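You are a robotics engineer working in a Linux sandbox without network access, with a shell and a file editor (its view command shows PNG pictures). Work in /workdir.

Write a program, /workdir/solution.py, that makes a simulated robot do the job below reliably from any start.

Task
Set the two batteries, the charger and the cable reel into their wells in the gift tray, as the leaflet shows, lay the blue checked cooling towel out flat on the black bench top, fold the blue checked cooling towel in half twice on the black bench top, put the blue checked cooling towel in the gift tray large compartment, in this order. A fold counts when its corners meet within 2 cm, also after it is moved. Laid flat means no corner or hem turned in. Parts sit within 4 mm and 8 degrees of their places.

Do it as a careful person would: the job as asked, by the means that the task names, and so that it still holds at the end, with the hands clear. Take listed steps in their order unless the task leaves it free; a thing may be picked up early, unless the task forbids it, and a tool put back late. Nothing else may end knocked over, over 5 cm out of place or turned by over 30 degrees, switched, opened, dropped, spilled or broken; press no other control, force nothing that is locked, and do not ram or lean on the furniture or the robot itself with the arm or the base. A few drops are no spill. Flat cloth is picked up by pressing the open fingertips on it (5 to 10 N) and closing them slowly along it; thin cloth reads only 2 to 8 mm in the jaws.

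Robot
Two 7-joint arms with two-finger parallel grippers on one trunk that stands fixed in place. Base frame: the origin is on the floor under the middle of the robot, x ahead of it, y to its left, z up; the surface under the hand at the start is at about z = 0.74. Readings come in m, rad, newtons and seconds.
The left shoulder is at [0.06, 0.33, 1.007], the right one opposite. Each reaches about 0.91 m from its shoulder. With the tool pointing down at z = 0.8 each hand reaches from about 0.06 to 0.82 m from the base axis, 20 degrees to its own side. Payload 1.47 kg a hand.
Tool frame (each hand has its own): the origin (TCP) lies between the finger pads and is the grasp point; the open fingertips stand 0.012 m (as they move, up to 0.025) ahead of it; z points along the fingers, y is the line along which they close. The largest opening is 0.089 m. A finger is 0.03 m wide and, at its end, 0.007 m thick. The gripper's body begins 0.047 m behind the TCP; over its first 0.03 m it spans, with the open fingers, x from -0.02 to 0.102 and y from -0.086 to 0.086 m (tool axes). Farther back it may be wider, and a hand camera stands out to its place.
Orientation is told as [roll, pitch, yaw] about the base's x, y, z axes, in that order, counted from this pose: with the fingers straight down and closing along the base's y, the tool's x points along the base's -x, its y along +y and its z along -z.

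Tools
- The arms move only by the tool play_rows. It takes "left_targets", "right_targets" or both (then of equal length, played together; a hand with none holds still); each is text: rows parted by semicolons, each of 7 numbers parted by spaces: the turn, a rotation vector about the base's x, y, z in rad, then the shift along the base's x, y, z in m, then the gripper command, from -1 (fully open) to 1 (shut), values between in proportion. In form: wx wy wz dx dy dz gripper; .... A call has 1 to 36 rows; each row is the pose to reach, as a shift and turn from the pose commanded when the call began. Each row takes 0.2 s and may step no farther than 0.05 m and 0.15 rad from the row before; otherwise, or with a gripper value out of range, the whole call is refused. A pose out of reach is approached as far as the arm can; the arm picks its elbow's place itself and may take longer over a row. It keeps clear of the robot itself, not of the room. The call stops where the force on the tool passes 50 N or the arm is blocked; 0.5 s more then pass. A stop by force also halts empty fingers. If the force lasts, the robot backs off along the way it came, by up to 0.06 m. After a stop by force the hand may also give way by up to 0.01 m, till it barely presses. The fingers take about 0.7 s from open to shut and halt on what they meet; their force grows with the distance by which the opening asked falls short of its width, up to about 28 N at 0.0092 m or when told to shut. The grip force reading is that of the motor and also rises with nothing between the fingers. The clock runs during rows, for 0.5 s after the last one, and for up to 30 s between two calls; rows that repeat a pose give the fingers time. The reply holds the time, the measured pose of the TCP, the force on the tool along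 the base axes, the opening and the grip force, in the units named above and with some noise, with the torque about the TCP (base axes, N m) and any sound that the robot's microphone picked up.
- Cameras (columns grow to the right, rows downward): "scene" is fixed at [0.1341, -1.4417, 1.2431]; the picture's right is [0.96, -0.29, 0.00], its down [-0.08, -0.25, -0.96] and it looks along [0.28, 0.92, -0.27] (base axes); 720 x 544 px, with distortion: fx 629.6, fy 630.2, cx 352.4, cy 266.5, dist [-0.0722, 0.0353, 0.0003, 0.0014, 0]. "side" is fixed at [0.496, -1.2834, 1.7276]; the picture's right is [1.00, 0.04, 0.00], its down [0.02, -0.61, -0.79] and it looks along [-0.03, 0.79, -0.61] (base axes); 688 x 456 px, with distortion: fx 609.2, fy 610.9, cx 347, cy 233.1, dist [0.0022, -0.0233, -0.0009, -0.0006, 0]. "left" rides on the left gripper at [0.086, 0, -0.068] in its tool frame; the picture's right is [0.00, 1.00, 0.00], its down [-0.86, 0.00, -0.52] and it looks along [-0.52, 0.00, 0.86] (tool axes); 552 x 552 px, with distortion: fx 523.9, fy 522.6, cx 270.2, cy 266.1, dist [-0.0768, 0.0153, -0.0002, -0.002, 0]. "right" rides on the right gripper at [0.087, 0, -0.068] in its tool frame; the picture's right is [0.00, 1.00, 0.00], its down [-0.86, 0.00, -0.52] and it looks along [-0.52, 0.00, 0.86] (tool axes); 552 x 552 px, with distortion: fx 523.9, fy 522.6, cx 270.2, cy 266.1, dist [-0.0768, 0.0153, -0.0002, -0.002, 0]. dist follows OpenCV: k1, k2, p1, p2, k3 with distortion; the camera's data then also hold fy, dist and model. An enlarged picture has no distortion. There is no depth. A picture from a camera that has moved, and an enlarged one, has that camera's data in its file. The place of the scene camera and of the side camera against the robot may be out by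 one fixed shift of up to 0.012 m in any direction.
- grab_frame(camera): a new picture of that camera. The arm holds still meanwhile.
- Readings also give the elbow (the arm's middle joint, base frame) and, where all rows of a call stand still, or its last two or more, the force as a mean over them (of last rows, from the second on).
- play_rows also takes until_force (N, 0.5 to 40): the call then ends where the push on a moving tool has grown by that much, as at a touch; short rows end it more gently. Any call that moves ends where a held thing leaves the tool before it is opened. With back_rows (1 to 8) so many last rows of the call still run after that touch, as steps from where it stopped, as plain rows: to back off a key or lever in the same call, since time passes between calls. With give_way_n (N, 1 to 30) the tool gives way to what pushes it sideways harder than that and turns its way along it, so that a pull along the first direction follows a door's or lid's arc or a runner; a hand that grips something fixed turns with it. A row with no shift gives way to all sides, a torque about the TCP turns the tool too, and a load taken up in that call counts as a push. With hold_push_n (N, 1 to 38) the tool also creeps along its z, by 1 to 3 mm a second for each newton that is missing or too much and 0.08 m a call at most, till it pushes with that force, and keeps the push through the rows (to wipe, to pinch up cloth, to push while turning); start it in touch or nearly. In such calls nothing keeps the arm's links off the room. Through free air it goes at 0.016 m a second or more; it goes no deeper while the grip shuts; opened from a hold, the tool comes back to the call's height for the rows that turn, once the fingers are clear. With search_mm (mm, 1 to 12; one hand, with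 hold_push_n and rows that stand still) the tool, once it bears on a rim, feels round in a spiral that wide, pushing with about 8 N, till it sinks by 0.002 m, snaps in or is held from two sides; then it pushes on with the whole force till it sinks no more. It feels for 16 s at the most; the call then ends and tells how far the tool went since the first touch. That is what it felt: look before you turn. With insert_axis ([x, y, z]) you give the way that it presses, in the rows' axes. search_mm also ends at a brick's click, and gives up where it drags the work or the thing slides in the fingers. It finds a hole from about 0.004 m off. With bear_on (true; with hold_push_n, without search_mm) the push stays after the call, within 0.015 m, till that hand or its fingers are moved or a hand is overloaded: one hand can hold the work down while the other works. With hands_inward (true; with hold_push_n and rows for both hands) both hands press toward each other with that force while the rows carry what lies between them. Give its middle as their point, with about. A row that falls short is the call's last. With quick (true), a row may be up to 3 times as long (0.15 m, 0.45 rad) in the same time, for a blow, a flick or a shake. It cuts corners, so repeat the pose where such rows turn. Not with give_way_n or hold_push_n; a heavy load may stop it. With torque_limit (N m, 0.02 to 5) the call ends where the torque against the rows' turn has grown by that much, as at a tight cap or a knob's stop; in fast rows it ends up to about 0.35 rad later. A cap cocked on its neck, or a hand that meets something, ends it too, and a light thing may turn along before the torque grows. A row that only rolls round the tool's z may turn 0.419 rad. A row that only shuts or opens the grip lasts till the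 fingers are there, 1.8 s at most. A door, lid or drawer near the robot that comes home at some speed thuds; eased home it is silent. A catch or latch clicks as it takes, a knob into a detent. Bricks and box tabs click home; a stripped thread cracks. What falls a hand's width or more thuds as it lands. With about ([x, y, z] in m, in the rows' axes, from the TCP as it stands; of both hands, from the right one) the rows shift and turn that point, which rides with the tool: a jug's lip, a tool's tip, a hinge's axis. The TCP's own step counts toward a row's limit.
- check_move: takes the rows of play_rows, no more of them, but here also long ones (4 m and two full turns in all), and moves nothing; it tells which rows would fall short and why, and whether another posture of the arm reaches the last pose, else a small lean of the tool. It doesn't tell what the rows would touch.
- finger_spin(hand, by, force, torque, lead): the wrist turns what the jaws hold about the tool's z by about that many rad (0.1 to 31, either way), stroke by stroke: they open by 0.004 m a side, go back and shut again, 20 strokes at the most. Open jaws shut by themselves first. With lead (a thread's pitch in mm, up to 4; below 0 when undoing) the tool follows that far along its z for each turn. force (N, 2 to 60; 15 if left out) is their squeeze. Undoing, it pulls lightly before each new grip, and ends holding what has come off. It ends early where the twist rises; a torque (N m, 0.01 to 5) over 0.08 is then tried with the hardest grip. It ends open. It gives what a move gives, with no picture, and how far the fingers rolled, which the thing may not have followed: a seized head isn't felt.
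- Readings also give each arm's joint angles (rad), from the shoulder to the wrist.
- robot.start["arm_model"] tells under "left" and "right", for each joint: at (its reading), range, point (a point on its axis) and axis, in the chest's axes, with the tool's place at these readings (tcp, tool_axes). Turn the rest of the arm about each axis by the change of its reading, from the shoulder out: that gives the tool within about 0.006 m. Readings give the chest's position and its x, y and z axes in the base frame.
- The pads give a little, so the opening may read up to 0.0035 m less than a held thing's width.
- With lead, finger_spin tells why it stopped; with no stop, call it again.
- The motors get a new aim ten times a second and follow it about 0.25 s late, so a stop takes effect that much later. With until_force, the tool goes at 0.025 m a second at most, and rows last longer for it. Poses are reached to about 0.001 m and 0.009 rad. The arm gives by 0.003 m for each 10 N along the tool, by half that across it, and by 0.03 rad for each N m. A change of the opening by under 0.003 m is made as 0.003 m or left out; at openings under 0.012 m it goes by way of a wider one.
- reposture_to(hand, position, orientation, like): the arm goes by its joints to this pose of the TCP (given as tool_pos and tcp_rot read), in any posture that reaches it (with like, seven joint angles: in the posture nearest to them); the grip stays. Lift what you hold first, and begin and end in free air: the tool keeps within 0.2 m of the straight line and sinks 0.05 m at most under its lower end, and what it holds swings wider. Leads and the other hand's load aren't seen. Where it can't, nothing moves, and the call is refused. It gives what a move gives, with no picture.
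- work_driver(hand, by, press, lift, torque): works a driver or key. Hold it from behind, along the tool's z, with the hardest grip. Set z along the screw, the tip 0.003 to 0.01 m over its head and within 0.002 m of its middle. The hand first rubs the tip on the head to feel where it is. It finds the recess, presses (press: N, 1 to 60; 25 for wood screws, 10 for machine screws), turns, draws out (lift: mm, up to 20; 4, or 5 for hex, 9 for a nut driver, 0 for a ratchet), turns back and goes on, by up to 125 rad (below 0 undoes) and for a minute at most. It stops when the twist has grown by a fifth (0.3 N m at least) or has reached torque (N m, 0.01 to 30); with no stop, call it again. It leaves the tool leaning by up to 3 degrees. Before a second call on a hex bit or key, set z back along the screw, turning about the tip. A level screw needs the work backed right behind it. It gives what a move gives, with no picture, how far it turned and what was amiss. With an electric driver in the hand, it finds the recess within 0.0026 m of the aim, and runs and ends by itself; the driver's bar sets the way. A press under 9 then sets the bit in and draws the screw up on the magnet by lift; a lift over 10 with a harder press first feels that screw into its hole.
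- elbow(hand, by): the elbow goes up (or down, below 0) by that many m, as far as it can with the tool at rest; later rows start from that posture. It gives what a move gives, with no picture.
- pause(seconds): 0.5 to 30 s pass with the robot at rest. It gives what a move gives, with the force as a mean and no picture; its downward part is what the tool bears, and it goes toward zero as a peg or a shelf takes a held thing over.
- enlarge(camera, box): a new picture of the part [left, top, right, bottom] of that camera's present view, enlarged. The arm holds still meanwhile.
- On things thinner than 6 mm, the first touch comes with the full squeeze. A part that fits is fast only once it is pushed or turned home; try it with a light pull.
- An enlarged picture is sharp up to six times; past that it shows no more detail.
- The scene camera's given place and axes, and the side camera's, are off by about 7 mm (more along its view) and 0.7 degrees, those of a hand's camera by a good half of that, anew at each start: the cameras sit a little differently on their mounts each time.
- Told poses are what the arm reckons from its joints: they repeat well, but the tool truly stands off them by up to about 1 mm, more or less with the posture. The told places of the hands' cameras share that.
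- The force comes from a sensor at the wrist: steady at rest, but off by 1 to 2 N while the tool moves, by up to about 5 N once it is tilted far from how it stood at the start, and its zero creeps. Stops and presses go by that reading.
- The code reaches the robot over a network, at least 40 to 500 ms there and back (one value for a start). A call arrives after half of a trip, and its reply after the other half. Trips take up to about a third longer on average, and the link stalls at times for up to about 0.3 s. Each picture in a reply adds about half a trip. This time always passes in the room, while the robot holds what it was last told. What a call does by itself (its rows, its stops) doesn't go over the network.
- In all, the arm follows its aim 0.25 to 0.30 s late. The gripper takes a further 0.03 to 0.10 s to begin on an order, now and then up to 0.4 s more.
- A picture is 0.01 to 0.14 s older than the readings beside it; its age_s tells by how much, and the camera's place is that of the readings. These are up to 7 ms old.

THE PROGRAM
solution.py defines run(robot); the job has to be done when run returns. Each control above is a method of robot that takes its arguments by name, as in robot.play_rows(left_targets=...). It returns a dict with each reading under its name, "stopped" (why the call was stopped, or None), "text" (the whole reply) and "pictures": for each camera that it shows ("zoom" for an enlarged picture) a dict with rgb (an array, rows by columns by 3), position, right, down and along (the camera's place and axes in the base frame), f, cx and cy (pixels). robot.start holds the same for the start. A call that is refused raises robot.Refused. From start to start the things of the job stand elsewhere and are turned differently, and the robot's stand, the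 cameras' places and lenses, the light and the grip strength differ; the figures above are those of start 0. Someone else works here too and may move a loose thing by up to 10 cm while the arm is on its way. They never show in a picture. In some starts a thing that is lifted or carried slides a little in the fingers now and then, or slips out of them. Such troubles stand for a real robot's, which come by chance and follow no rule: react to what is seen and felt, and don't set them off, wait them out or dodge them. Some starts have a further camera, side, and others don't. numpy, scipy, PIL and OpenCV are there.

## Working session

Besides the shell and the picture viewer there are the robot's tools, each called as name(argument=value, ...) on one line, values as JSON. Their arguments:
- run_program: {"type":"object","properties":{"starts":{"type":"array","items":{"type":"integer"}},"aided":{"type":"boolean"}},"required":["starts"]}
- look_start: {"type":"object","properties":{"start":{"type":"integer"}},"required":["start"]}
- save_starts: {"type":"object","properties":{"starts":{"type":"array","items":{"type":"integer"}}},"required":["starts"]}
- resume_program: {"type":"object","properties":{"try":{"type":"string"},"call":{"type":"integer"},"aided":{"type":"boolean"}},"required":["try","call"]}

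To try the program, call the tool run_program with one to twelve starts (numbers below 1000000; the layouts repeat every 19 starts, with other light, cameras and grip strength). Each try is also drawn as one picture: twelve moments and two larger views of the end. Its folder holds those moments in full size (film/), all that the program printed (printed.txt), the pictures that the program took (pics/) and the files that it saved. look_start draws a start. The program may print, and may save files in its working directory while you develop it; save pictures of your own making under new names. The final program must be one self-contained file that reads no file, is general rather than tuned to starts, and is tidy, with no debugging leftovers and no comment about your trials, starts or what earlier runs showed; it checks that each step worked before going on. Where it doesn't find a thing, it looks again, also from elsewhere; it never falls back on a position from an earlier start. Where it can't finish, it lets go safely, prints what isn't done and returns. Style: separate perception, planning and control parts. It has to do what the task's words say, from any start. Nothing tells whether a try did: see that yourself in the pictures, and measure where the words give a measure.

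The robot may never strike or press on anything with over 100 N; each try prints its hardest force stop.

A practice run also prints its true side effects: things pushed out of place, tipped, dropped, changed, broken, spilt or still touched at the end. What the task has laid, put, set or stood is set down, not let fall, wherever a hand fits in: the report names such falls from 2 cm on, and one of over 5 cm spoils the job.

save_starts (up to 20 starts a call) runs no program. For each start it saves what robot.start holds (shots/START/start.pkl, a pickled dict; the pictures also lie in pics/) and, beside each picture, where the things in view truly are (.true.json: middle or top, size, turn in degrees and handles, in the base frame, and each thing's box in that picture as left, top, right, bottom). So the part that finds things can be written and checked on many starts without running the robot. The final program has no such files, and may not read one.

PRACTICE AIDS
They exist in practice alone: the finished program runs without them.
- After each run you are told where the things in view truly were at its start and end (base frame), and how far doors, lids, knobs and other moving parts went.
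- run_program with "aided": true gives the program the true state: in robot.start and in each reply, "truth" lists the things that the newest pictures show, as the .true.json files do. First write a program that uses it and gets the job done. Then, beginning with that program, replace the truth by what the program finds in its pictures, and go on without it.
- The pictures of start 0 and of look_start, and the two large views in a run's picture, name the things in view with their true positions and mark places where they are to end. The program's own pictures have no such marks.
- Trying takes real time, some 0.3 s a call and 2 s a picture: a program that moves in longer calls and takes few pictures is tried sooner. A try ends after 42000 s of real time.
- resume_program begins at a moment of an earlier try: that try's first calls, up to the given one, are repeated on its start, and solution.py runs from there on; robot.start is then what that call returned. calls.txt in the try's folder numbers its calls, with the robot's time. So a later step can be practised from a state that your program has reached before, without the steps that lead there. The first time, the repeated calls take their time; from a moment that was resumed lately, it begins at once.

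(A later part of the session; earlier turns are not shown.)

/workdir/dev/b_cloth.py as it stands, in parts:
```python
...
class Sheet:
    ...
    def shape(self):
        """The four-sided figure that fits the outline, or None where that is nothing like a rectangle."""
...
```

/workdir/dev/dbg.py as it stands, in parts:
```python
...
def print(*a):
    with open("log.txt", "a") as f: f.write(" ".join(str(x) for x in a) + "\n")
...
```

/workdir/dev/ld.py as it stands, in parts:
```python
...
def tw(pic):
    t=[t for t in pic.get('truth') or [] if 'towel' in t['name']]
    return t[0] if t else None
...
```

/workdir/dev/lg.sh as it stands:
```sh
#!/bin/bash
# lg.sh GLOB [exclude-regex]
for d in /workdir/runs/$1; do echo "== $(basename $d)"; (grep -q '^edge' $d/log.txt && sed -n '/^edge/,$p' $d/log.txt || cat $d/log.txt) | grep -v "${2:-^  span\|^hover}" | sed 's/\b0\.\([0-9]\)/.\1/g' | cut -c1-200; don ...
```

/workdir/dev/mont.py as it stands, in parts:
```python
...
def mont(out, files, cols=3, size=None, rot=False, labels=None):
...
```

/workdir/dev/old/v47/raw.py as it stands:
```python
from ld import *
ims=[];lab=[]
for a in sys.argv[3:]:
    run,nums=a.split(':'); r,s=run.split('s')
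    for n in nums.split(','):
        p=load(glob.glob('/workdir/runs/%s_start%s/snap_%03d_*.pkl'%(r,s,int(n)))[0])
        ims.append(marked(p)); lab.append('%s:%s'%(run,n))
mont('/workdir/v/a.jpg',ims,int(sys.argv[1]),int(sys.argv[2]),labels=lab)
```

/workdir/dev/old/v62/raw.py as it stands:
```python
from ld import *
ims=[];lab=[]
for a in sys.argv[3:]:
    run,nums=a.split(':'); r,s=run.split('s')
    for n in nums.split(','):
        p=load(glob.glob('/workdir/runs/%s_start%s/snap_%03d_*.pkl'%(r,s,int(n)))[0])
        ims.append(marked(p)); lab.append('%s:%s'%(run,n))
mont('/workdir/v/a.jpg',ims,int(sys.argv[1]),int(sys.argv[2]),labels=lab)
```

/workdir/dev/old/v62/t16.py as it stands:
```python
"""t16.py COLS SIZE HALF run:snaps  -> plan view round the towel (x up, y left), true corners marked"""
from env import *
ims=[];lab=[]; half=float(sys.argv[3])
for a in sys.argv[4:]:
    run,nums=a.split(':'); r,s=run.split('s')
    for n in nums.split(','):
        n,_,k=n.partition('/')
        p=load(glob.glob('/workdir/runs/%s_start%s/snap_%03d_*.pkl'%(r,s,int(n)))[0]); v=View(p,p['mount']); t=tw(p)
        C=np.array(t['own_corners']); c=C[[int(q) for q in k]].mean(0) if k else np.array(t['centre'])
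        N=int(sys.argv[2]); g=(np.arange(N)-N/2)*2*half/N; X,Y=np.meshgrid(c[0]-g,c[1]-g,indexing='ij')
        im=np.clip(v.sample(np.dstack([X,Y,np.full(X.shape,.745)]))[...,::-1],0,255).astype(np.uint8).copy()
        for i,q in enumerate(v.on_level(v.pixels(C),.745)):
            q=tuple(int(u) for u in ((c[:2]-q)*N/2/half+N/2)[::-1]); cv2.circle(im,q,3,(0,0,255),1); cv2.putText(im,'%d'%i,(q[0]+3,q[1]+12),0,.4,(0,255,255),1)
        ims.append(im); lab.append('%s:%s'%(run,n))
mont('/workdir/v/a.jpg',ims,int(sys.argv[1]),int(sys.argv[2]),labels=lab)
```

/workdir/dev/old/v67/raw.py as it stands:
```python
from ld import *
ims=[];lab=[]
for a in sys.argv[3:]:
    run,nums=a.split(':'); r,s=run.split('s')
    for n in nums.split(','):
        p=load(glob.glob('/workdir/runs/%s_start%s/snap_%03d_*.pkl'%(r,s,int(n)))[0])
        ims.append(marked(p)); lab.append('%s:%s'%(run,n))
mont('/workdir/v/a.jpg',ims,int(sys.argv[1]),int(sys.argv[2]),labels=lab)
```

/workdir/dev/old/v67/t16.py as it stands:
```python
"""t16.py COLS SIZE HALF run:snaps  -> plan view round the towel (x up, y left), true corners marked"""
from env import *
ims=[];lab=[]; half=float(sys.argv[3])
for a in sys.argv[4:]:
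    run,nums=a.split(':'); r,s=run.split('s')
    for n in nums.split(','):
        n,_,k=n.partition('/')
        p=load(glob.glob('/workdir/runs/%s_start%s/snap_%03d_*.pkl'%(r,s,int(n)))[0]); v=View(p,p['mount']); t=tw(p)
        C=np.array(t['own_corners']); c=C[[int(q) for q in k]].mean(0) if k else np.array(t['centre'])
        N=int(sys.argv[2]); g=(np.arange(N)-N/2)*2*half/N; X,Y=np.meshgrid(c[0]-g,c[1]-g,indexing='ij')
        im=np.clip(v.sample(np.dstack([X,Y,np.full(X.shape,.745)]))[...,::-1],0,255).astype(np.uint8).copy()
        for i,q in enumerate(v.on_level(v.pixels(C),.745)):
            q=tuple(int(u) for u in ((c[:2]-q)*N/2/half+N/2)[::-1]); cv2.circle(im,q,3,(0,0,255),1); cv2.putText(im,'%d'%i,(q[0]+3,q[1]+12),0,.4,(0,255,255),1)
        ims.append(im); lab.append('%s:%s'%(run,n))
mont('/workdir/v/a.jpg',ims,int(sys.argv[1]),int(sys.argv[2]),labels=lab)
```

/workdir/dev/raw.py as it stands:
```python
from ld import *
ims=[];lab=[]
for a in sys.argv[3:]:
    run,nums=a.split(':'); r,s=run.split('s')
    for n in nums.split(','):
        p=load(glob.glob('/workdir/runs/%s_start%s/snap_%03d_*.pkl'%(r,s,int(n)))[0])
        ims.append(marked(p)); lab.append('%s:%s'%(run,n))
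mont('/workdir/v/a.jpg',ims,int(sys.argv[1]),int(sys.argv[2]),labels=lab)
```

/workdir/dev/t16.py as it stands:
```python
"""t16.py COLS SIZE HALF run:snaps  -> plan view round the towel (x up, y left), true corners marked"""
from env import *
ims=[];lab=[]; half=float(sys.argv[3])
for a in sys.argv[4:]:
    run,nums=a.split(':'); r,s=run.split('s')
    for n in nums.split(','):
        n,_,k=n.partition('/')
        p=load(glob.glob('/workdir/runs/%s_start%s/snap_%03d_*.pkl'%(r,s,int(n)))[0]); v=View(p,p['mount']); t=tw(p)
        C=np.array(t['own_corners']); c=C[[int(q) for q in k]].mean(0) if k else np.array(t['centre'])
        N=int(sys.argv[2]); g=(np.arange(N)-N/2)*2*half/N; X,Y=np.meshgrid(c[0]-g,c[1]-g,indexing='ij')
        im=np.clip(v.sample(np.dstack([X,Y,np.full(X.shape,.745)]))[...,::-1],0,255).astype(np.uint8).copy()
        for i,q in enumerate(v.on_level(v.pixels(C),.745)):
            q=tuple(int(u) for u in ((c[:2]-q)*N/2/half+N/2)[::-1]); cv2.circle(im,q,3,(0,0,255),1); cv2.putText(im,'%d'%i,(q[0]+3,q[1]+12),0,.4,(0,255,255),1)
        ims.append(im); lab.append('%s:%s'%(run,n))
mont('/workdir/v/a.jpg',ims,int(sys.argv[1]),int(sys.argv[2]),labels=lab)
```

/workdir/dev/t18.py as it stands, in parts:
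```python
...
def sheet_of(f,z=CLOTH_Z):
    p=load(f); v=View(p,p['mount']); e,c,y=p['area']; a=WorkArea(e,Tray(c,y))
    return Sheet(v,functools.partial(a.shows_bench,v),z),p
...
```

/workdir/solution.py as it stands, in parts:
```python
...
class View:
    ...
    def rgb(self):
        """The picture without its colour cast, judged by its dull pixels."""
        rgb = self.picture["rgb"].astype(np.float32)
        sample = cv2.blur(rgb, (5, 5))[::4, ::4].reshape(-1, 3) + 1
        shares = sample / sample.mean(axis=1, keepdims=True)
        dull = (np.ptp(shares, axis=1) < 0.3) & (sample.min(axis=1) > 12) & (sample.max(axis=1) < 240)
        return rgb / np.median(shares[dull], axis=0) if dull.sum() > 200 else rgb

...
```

```bash
cd /workdir/dev && ./lg.sh '092_start3[456]' '^  span\|^hover\|^  touch\|^  press\|^  slid\|^second\|^on top' | sed 's/\[\[.*\]\]//' | cut -c1-170
```

```text
== 092_start34
edge .268 .230 call 231
survey 59 call 240 .211 None  .210 
first True
pinched 8.400
< trail snap 61 t 408 real 569 None
pinched 2.900
< lay_out snap 63 t 450 real 864 True
survey 63 call 287 .515 None  .520 
first True
pinched 2.400
< trail snap 65 t 497 real 977 None
pinched 1.900
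< lay_triangle snap 67 t 534 real 1149 True
pinched 1.900
< lay_out snap 69 t 581 real 1415 True
survey 69 call 354 .994 ([287. 396. 299. 395.] 10 (13 4 15 3))  .980 
survey 70 call 375 .999 ([287. 396. 299. 395.] 3 (13 4 9 3))  .980 
survey 71 call 388 .999 ([288. 396. 299. 396.] 3 (13 4 10 3))  .980 
pinched 2.400 2.400
< lay_out snap 74 t 706 real 1687 True
survey 74 call 419 1.000 ([290. 394. 300. 397.] 7 (8 19 2 11))  .980 
survey 75 call 448 1.010 ([294. 396. 297. 397.] 3 (6 6 1 8))  .990 
== fold_lengthwise call 448
pinched .400 2.400
slipped .000 1.600
survey 78 call 475 1.004 ([294. 396. 296. 396.] 3 (6 11 7 7))  1.000 
== fold_lengthwise call 475
pinched 1.600 1.600
STOP stopped in row 10 (left hand): the held thing left the tool; the commanded pose is now the measured one 856.900 [.448 .414 .862] [.454 .044 .861]
slipped .000 1.600
survey 81 call 502 .674 ([204. 401. 190. 393.] 4 (6 5 0 8))  .680 
survey 82 call 505 .681 ([205. 402. 192. 395.] 4 (6 6 0 8))  .680 
pinched 2.400
< shake_out snap 84 t 919 real 2263 None
END 923.700 2266.958
== 092_start35
edge .216 .159 call 126
survey 35 call 131 .273 ([217. 154. 240. 148.] 21 (10 29 19 17)) 12:226,28,11 z11 03:169,23,0 z0
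first False
pinched 4.000
< trail snap 37 t 294 real 391 None
survey 38 call 157 .479 ([168. 388. 170. 348.] 58 (21 3 24 44)) 01:99,21,0 z0 23:4,-167,0 z0
first True
pinched 4.400
< trail snap 40 t 351 real 553 None
pinched 4.400
< lay_out snap 42 t 408 real 904 True
survey 42 call 206 .770 ([308. 352. 189. 393.] 15 (14 17 0 13))  .760 
pinched 2.000 2.800
STOP stopped in row 10 (left hand): the held thing left the tool; the commanded pose is now the measured one 451.000 [.364 .31  1.042] [.338 .004 1.042]
slipped .400 2.800
survey 45 call 233 .349 None  .350 
first False
pinched 2.400
< trail snap 47 t 518 real 1219 None
survey 47 call 254 .504 None  .500 
first True
pinched 3.600
< trail snap 49 t 569 real 1403 None
pinched 2.000
< lay_triangle snap 51 t 614 real 1614 True
pinched 2.400
< lay_out snap 53 t 667 real 1894 True
survey 53 call 322 .966 ([289. 391. 287. 397.] 24 (9 6 24 1))  .960 
survey 54 call 343 .978 ([290. 390. 287. 399.] 4 (10 5 5 1))  .960 
== fold_lengthwise call 343
survey 56 call 354 .971 ([289. 388. 286. 398.] 4 (10 5 5 2))  .960 
== fold_lengthwise call 354
survey 58 call 365 .971 ([289. 388. 286. 398.] 4 (10 5 5 2))  .960 
== fold_lengthwise call 365
survey 60 call 376 .971 ([288. 388. 286. 398.] 4 (10 6 5 2))  .960 
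== fold_lengthwise call 376
survey 62 call 387 .971 ([288. 388. 286. 398.] 4 (10 6 5 1))  .960 
survey 63 call 390 .978 ([290. 389. 287. 400.] 4 (10 6 5 2))  .960 
END 841.300 2086.138
== 092_start36
edge .218 .245 call 135
survey 37 call 141 .267 None  .270 
first True
pinched 4.000
< trail snap 39 t 270 real 389 None
pinched 2.400
< lay_triangle snap 41 t 321 real 703 True
pinched 2.000
< lay_out snap 43 t 364 real 962 True
survey 43 call 216 .537 None  .540 
first True
pinched 2.400
< trail snap 45 t 413 real 1092 None
pinched 2.000
< lay_triangle snap 47 t 455 real 1311 True
pinched 2.400
< lay_out snap 49 t 497 real 1517 True
survey 49 call 286 .756 ([287. 349. 198. 390.] 38 (3 26 0 22))  .750 
pinched 2.000 2.000
< lay_out snap 52 t 560 real 1712 True
survey 52 call 321 .995 ([293. 390. 296. 397.] 11 (22 3 2 4))  .980 
survey 53 call 334 .996 ([293. 390. 297. 397.] 11 (22 3 2 4))  .980 
survey 54 call 347 .996 ([293. 390. 296. 398.] 11 (22 3 2 5))  .980 
first True
pinched 2.000
< trail snap 56 t 665 real 1924 None
pinched 7.200
< lay_triangle snap 58 t 713 real 2215 True
pinched 2.800
STOP stopped in row 9 (left hand): the held thing left the tool; the commanded pose is now the measured one 750.500 [.44  .402 1.018] [.391 .084 1.018]
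slipped .000 2.800
survey 60 call 422 .263 None  .260 
first True
pinched 2.000
< trail snap 62 t 813 real 2673 None
pinched 8.000
< lay_triangle snap 64 t 860 real 2978 True
pinched 2.800
< lay_out snap 66 t 908 real 3220 True
survey 66 call 496 .947 ([301. 359. 281. 404.] 8 (9 17 0 14))  .930 
pinched 2.000 2.000
< lay_out snap 69 t 965 real 3399 True
survey 69 call 525 .979 ([275. 390. 304. 398.] 11 (18 7 4 4))  .980 
survey 71 call 549 .986 ([284. 393. 301. 391.] 7 (18 3 5 4))  .980 
first True
pinched 2.800
< trail snap 73 t 1060 real 3613 None
pinched 2.400
< lay_triangle snap 75 t 1104 real 3832 True
pinched 2.400
< lay_out snap 77 t 1149 real 4076 True
survey 77 call 623 .382 None  .380 
first True
pinched 2.000
< trail snap 79 t 1193 real 4201 None
pinched 2.800
< lay_triangle snap 81 t 1233 real 4398 True
pinched 2.400
< lay_out snap 83 t 1281 real 4609 True
survey 83 call 693 .987 ([293. 392. 294. 394.] 9 (2 14 3 20))  .980 
survey 84 call 714 .993 ([293. 392. 293. 394.] 4 (2 8 3 8))  .980 
== fold_lengthwise call 714
pinched .000 2.400
slipped .000 2.400
survey 87 call 740 .988 ([292. 392. 292. 394.] 4 (3 11 4 8))  .980 
== fold_lengthwise call 740
pinched 2.800 2.800
survey 90 call 764 .494 ([146. 396. 142. 393.] 3 (4 1 0 4)) 23:-2,6,8 z8 01:11,14,-7 z20
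align ([-8  5] 1.400) ([5 0] 1.433)
survey 91 call 778 .495 ([142. 393. 147. 396.] 6 (5 0 0 4)) 23:0,5,7 z7 01:21,4,-4 z11
align ([-4  1] 1.396) ([0 0] 1.446)
== fold_across call 778
pinched 6.000
survey 94 call 798 .266 ([149. 200. 155. 209.] 2 (4 1 6 9)) -7,-5,3 21,19,11 -6,-9,0 -7,-4,2 SPREAD 40
survey 95 call 824 .258 ([152. 189. 152. 205.] 3 (2 0 2 7)) -3,-5,3 -3,15,6 4,-6,0 2,-3,3 SPREAD 23
align ([8 2] .870)
survey 96 call 835 .257 ([151. 190. 152. 204.] 2 (3 0 3 7)) -2,-6,2 -1,15,8 3,-7,0 1,-3,2 SPREAD 24
align ([  2 -21] 1.382)
survey 97 call 846 .258 ([151. 198. 152. 197.] 1 (2 2 3 4)) -4,-1,1 3,0,6 2,-1,0 0,3,1 SPREAD 9
align ([-4 -3] 1.421)
feel [4.561 4.761 3.361]
== tow [.423 .25 ] .964
pinched 6.400
packed 101 (([ .465 -.207] .046 .187 .149) .003) -2,4,6 1,-2,11 -1,0,4 3,0,6 SPREAD 8
centred 102 (([ .46  -.191] .013 .187 .149) .021) -2,4,6 1,-2,10 -2,0,4 2,-1,6 SPREAD 8
in tray 103 [6 3] 1.419 -2,4,6 1,-2,10 -2,0,4 2,-1,6 SPREAD 8
< put_in_tray snap 104 t 1682 real 5662 True
END 1687.700 5666.052
```

```bash
cd /workdir/dev; grep -h "^second\|^on top\|^  span" ../runs/092_start33/log.txt | sed 's/\b0\.\([0-9]\)/.\1/g' | cut -c1-260 | awk '/span/{s=s" "$2":"$3; next}{if(s)print "  spans" s; s=""; print}' | head -30; python3 raw.py 6 266 092s33:40,42,44,46,48,50,60,62,64,66,68,70 092s36:39,41,43,73,75,77
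```

```text
second 40 ((.938 .337) (.597 .425)) [[.456,.064,.747],[.609,.19,.741],[.49,.495,.741],[.463,.288,.745]] .440 
  spans .378:.030 .386:-.050 .394:.450 .402:.190 .410:.310 .418:.140 .426:.510 .434:1.280
second 42 ((1.241 .346)) [[.63,-.017,.741],[.429,.125,.752],[.598,.444,.756],[.444,.312,.75]] .560 
on top (.524 1.935)
  spans .306:.360 .314:.170 .322:.060 .330:.070 .338:.550 .346:.460 .354:1.030
second 46 ((.775 .444) (.488 .413)) [[.51,.489,.746],[.461,.348,.741],[.54,.042,.741],[.519,.184,.741]] .380 
  spans .397:.110 .405:.380 .413:.580 .421:.250 .429:.470 .437:1.370
second 48 ((.820 .347) (.704 .446)) [[.608,.422,.741],[.428,.29,.741],[.61,-.034,.742],[.432,.125,.741]] .580 
on top (.282 2.594)
  spans .306:.100 .314:.220 .322:.760 .330:.700 .338:.660 .346:1.510
second 60 ((.976 .341)) [[.404,.031,.742],[.593,.168,.748],[.517,.484,.768],[.558,.287,.741]] .460 
  spans .420:-.330 .428:-.400 .436:-.010 .444:.240 .452:.390 .460:.870 .468:1.020
second 62 ((1.235 .366)) [[.622,-.031,.741],[.431,.121,.753],[.617,.431,.76],[.4,.271,.755]] .590 
on top (.499 2.649)
  spans .328:-.320 .336:-.060 .344:-.050 .352:.550 .360:.950 .368:4.330
second 66 ((1.072 .466)) [[.564,.301,.745],[.519,.483,.76],[.476,.186,.75],[.458,.027,.746]] .650 
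  spans .415:.360 .423:.290 .431:.030 .439:.640 .447:.470 .455:1.320
second 68 ((1.059 .374)) [[.431,.26,.749],[.619,.423,.753],[.412,.121,.763],[.632,-.026,.741]] .570 
on top (2.744 .656)
```

View /workdir/v/a.jpg

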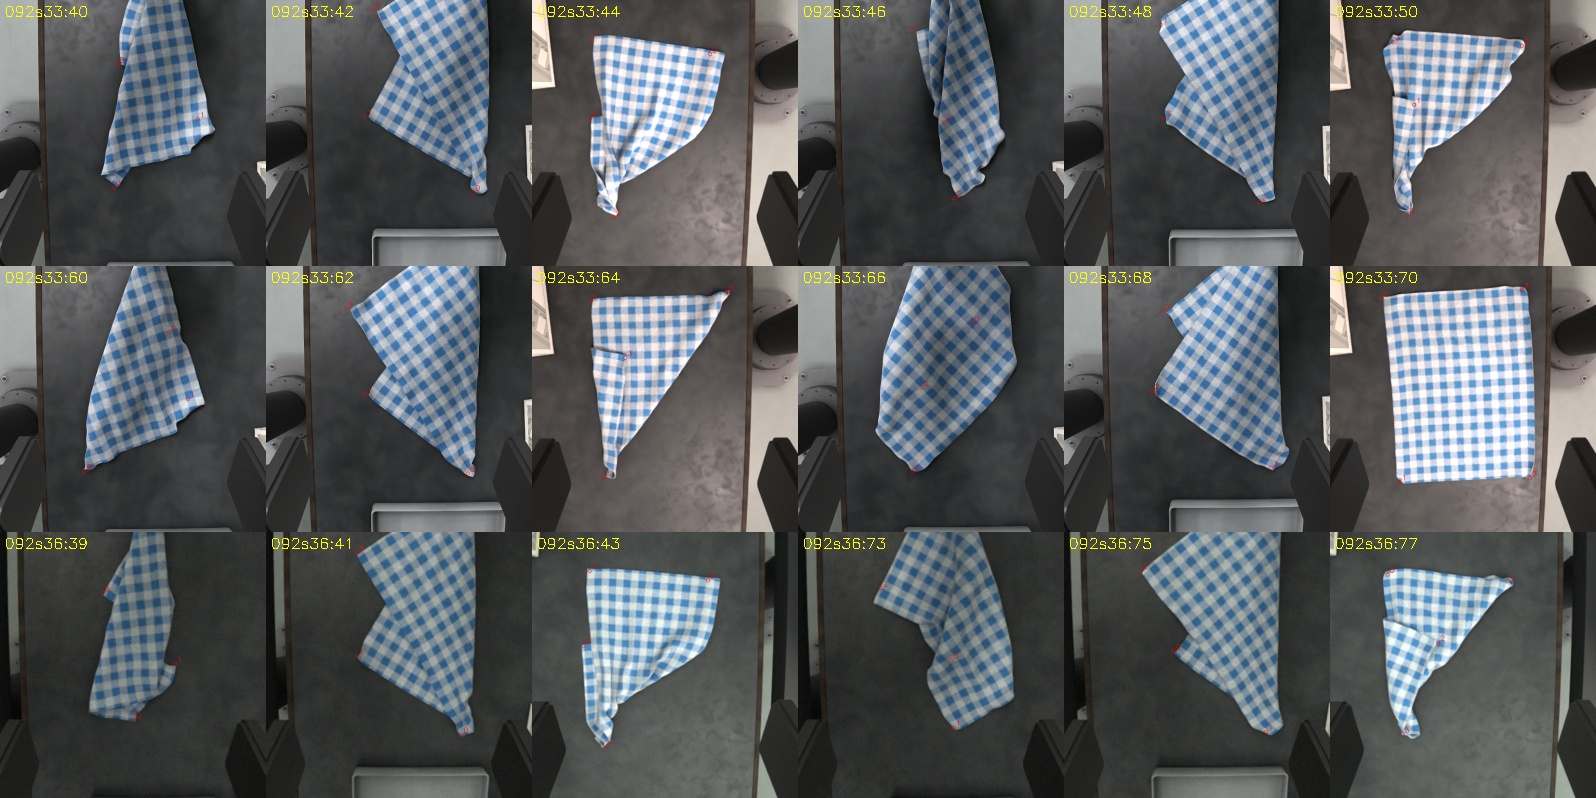

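```bash
cd /workdir/dev && python3 - <<'EOF'
import glob,re
res={True:[],False:[]}; first=[]
for d in sorted(glob.glob('/workdir/runs/0[2-9]*_start*')):
    try: L=open(d+'/log.txt').read().split('\n')
    except: continue
    for i,l in enumerate(L):
        if l.startswith('on top'):
            a,b=map(float,re.findall(r'[\d.]+',l)); nxt=[x for x in L[i+1:i+40] if x.startswith(('survey','slipped','< lay_out'))]
            tri=[x for x in L[:i] if x.startswith(('< lay_tri','< trail'))][-1].split()[1]
            if len(nxt)>1 and 'True' in nxt[0] and nxt[1].startswith('survey'):
                t=nxt[1].split(); ar=float(t[4] if t[2]=='call' else t[2]); res[a>b].append('%s%s:%s%s=%.2f'%(d[14:17],'s'+d.split('start')[1],t[1],'' if 'tri' in tri else 'T',ar))
for k in res: print(k,len(res[k]),' '.join(res[k]))
EOF
```

```text
True 32 029s0:42=0.99 029s11:39=1.00 029s12:49=1.00 029s18:41=1.00 029s3:40=1.00 048s19:50=0.98 048s19:63=0.96 048s20:48=0.98 048s21:40=1.01 048s22:42=1.00 048s23:40=0.99 048s25:41=0.99 048s25:65=0.57 048s26:42=1.00 048s26:62T=0.96 048s26:77=1.00 063s21:40=1.00 063s22:39T=1.00 063s25:40=0.99 063s25:64=0.99 063s26:52=1.00 063s26:78=1.00 074s27:44=0.99 074s28:45=1.01 074s30:74=0.99 092s32:56=1.00 092s33:70=1.01 092s34:63T=0.52 092s34:69=0.99 092s35:53=0.97 092s36:66=0.95 092s36:83=0.99
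False 12 048s19:79=0.37 048s26:71=0.38 074s30:60=0.54 074s30:68=0.44 092s31:52=0.44 092s33:44=0.54 092s33:50=0.46 092s33:64=0.47 092s35:42T=0.77 092s36:43=0.54 092s36:49=0.76 092s36:77=0.38
```

```bash
cd /workdir/dev; cat > t24.py <<'EOF'
"""t24.py COLS SIZE run:snaps -> Sheet rgb with outline, shape and truth"""
from t18 import sheet_of
from env import *
ims=[];lab=[]
for a in sys.argv[3:]:
    run,nums=a.split(':'); r,s=run.split('s')
    for n in nums.split(','):
        sh,p=sheet_of(glob.glob('/workdir/runs/%s_start%s/snap_%03d_*.pkl'%(r,s,int(n)))[0])
        im=np.clip(sh.rgb[...,::-1],0,255).astype(np.uint8).copy(); im[~sh.known]//=2
        px=lambda q:np.round((np.asarray(q)[...,:2]-sh.origin)/sh.cell).astype(np.int32)
        if len(sh.outline): cv2.polylines(im,[px(sh.outline)],True,(0,255,0))
        if sh.shape: cv2.polylines(im,[px(sh.shape.points)],True,(255,0,255))
        if tw(p):
            for q in tw(p)['own_corners']: cv2.circle(im,tuple(map(int,px(q))),3,(0,0,255),1)
        ims.append(np.ascontiguousarray(im[::-1]));lab.append('%s:%s'%(run,n))
mont('/workdir/v/a.jpg',ims,int(sys.argv[1]),int(sys.argv[2]),labels=lab)
EOF
python3 t24.py 3 530 092s33:70,80 092s35:53,54,55 092s36:53 2>&1 | tail -3; grep -A3 "== fold_len" ../runs/092_start35/log.txt | head -5 | cut -c1-200
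```

```text
== fold_lengthwise call 343
survey 56 call 354 0.971 ([289. 388. 286. 398.] 4 (10 5 5 2)) [[0.302,0.376,0.742],[0.572,0.345,0.769],[0.558,-0.024,0.752],[0.281,-0.017,0.745]] 0.960 
== fold_lengthwise call 354
survey 58 call 365 0.971 ([289. 388. 286. 398.] 4 (10 5 5 2)) [[0.302,0.376,0.742],[0.572,0.345,0.769],[0.558,-0.024,0.752],[0.281,-0.017,0.745]] 0.960 
== fold_lengthwise call 365
```

View /workdir/v/a.jpg

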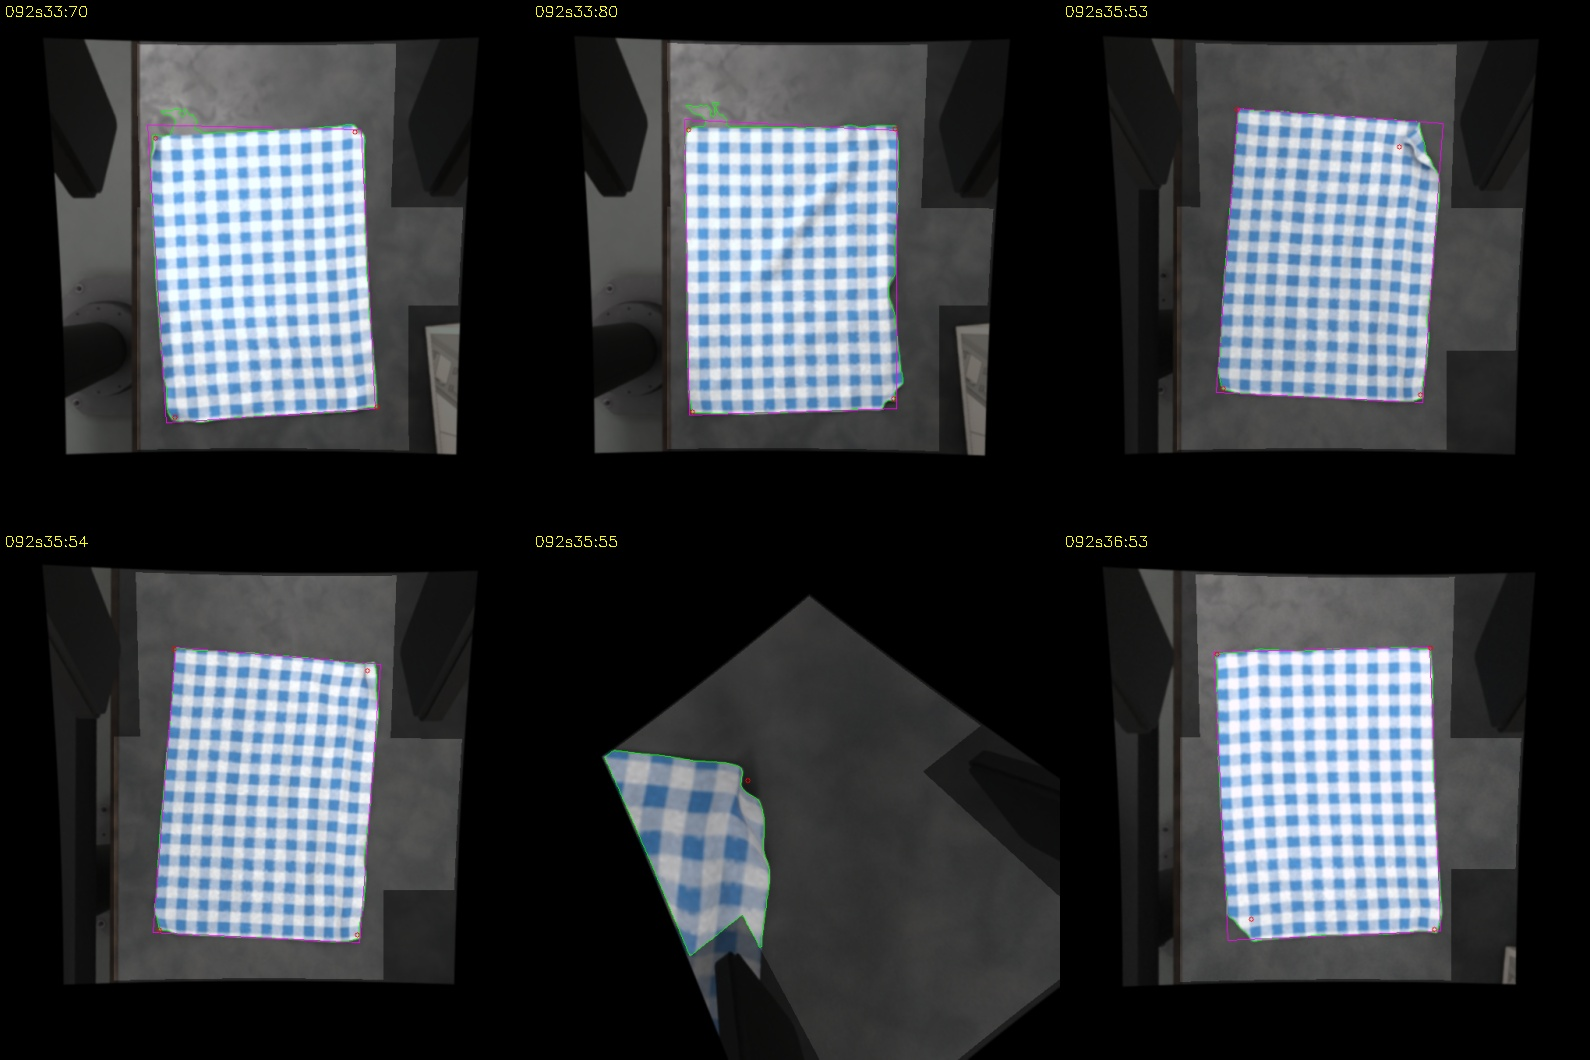

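```bash
cd /workdir/dev && grep "^hover" ../runs/092_start3*/log.txt ../runs/074*/log.txt | sed 's/.*runs\///; s/_start/s/; s/\/log.txt//' | python3 -c "
import sys,re,glob
for d in sorted(glob.glob('/workdir/runs/092*')+glob.glob('/workdir/runs/074*')):
    L=open(d+'/log.txt').read().split('\n')
    for i,l in enumerate(L):
        if l.startswith('== fold_len') and L[i+1].startswith('hover'):
            sv=[x for x in L[:i] if x.startswith('survey')][-1]; C=eval(re.search(r'\[\[.*\]\]',sv).group(0)); far=sorted(sorted(C)[2:],key=lambda c:-c[1])
            print(d[14:],re.search(r'\((\d+ \d+ \d+ \d+)\)',sv).group(1),'z',[round(c[2]*1000-741) for c in far],[' '.join(x.split()[-2:]) for x in L[i+1:i+3]],[x for x in L[i:i+14] if x.startswith('pinched')][:1])
"; python3 t16.py 5 320 .05 092s32:57/0,57/1,57/2,57/3,61/01,61/23,65/0123,66/0123,72/0123
```

```text
074_start27 5 2 3 1 z [10, 13] ['5.528 1.113', '6.526 0.979'] ['pinched 2.500 2.100']
074_start28 5 6 0 4 z [11, 10] ['4.938 1.071', '9.626 1.237'] ['pinched 2.100 2.300']
074_start29 7 8 0 10 z [8, 18] ['0.000 1.041', '5.368 0.716'] ['pinched 0.000 1.600']
074_start29 7 15 7 10 z [0, 19] ['1.021 1.090', '0.000 1.471'] ['pinched 2.400 2.400']
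074_start30 8 0 3 5 z [11, 10] ['8.992 1.079', '0.904 1.123'] ['pinched 2.000 2.000']
092_start31 6 4 2 4 z [9, 12] ['5.645 1.032', '5.662 1.017'] ['pinched 2.000 2.000']
092_start32 1 3 0 3 z [12, 11] ['6.065 1.141', '7.219 1.038'] ['pinched 2.400 2.400']
092_start34 6 6 1 8 z [11, 18] ['0.000 1.003', '4.127 0.559'] ['pinched 0.400 2.400']
092_start34 6 11 7 7 z [0, 18] ['3.586 1.167', '0.000 1.457'] ['pinched 1.600 1.600']
092_start36 2 8 3 8 z [1, 1] ['0.914 0.966', '5.275 0.729'] ['pinched 0.000 2.400']
092_start36 3 11 4 8 z [0, 8] ['1.391 1.153', '0.000 1.468'] ['pinched 2.800 2.800']
```

View /workdir/v/a.jpg

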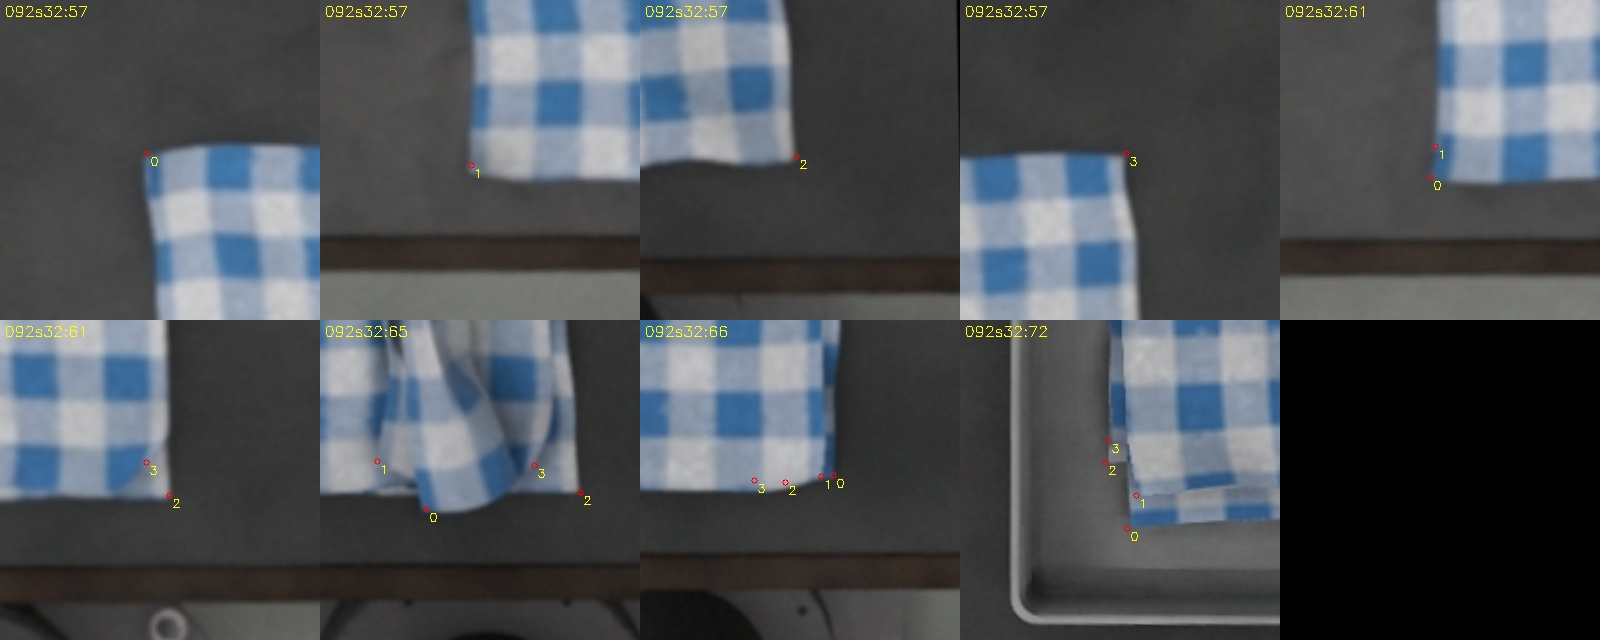

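```bash
cd /workdir; ls; ls dev; wc -l dev/a_head.py dev/b_see.py dev/b_tray.py dev/b_cloth.py dev/c_plan.py dev/c_cloth.py dev/d_ctl.py dev/e_parts.py dev/e_cloth.py dev/dbg2.py dev/x5.py; cat dev/mk.sh
```

```text
__pycache__
dev
pics
runs
shots
solution.py
start0
v
_st.py
a_head.py
b_cloth.py
b_see.py
b_tray.py
base0.py
c_cloth.py
c_ctl.py
c_plan.py
cz.py
d_ctl.py
dbg.py
dbg2.py
e1.py
e_cloth.py
e_parts.py
env.py
lay.py
ld.py
lg.sh
mix.py
mk.sh
mkr.py
mont.py
mounts.pkl
old
pl.sh
raw.py
states.pkl
sub.py
t1.py
t10.py
t11.py
t12.py
t13.py
t14.py
t15.py
t16.py
t17.py
t18.py
t19.py
t2.py
t20.py
t21.py
t22.py
t23.py
t24.py
t3.py
t4.py
t5.py
t6.py
t7.py
t8.py
t9.py
x1.py
x10.py
x11.py
x12.py
x13.py
x14.py
x15.py
x16.py
x17.py
x18.py
x19.py
x2.py
x20.py
x21.py
x22.py
x23.py
x24.py
x3.py
x4.py
x5.py
x6.py
x7.py
x8.py
x9.py
xlib.py
   125 dev/a_head.py
   223 dev/b_see.py
   162 dev/b_tray.py
   300 dev/b_cloth.py
   126 dev/c_plan.py
   252 dev/c_cloth.py
   143 dev/d_ctl.py
   307 dev/e_parts.py
   556 dev/e_cloth.py
   120 dev/dbg2.py
     9 dev/x5.py
  2323 total
#!/bin/bash
cd /workdir/dev; cat a_head.py b_see.py b_tray.py $(ls b_cloth.py 2>/dev/null) c_plan.py $(ls c_cloth.py 2>/dev/null) d_ctl.py e_parts.py $(ls e_cloth.py 2>/dev/null) dbg2.py "$@" > ../solution.py; python3 -m py_compile ../solution.py
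```

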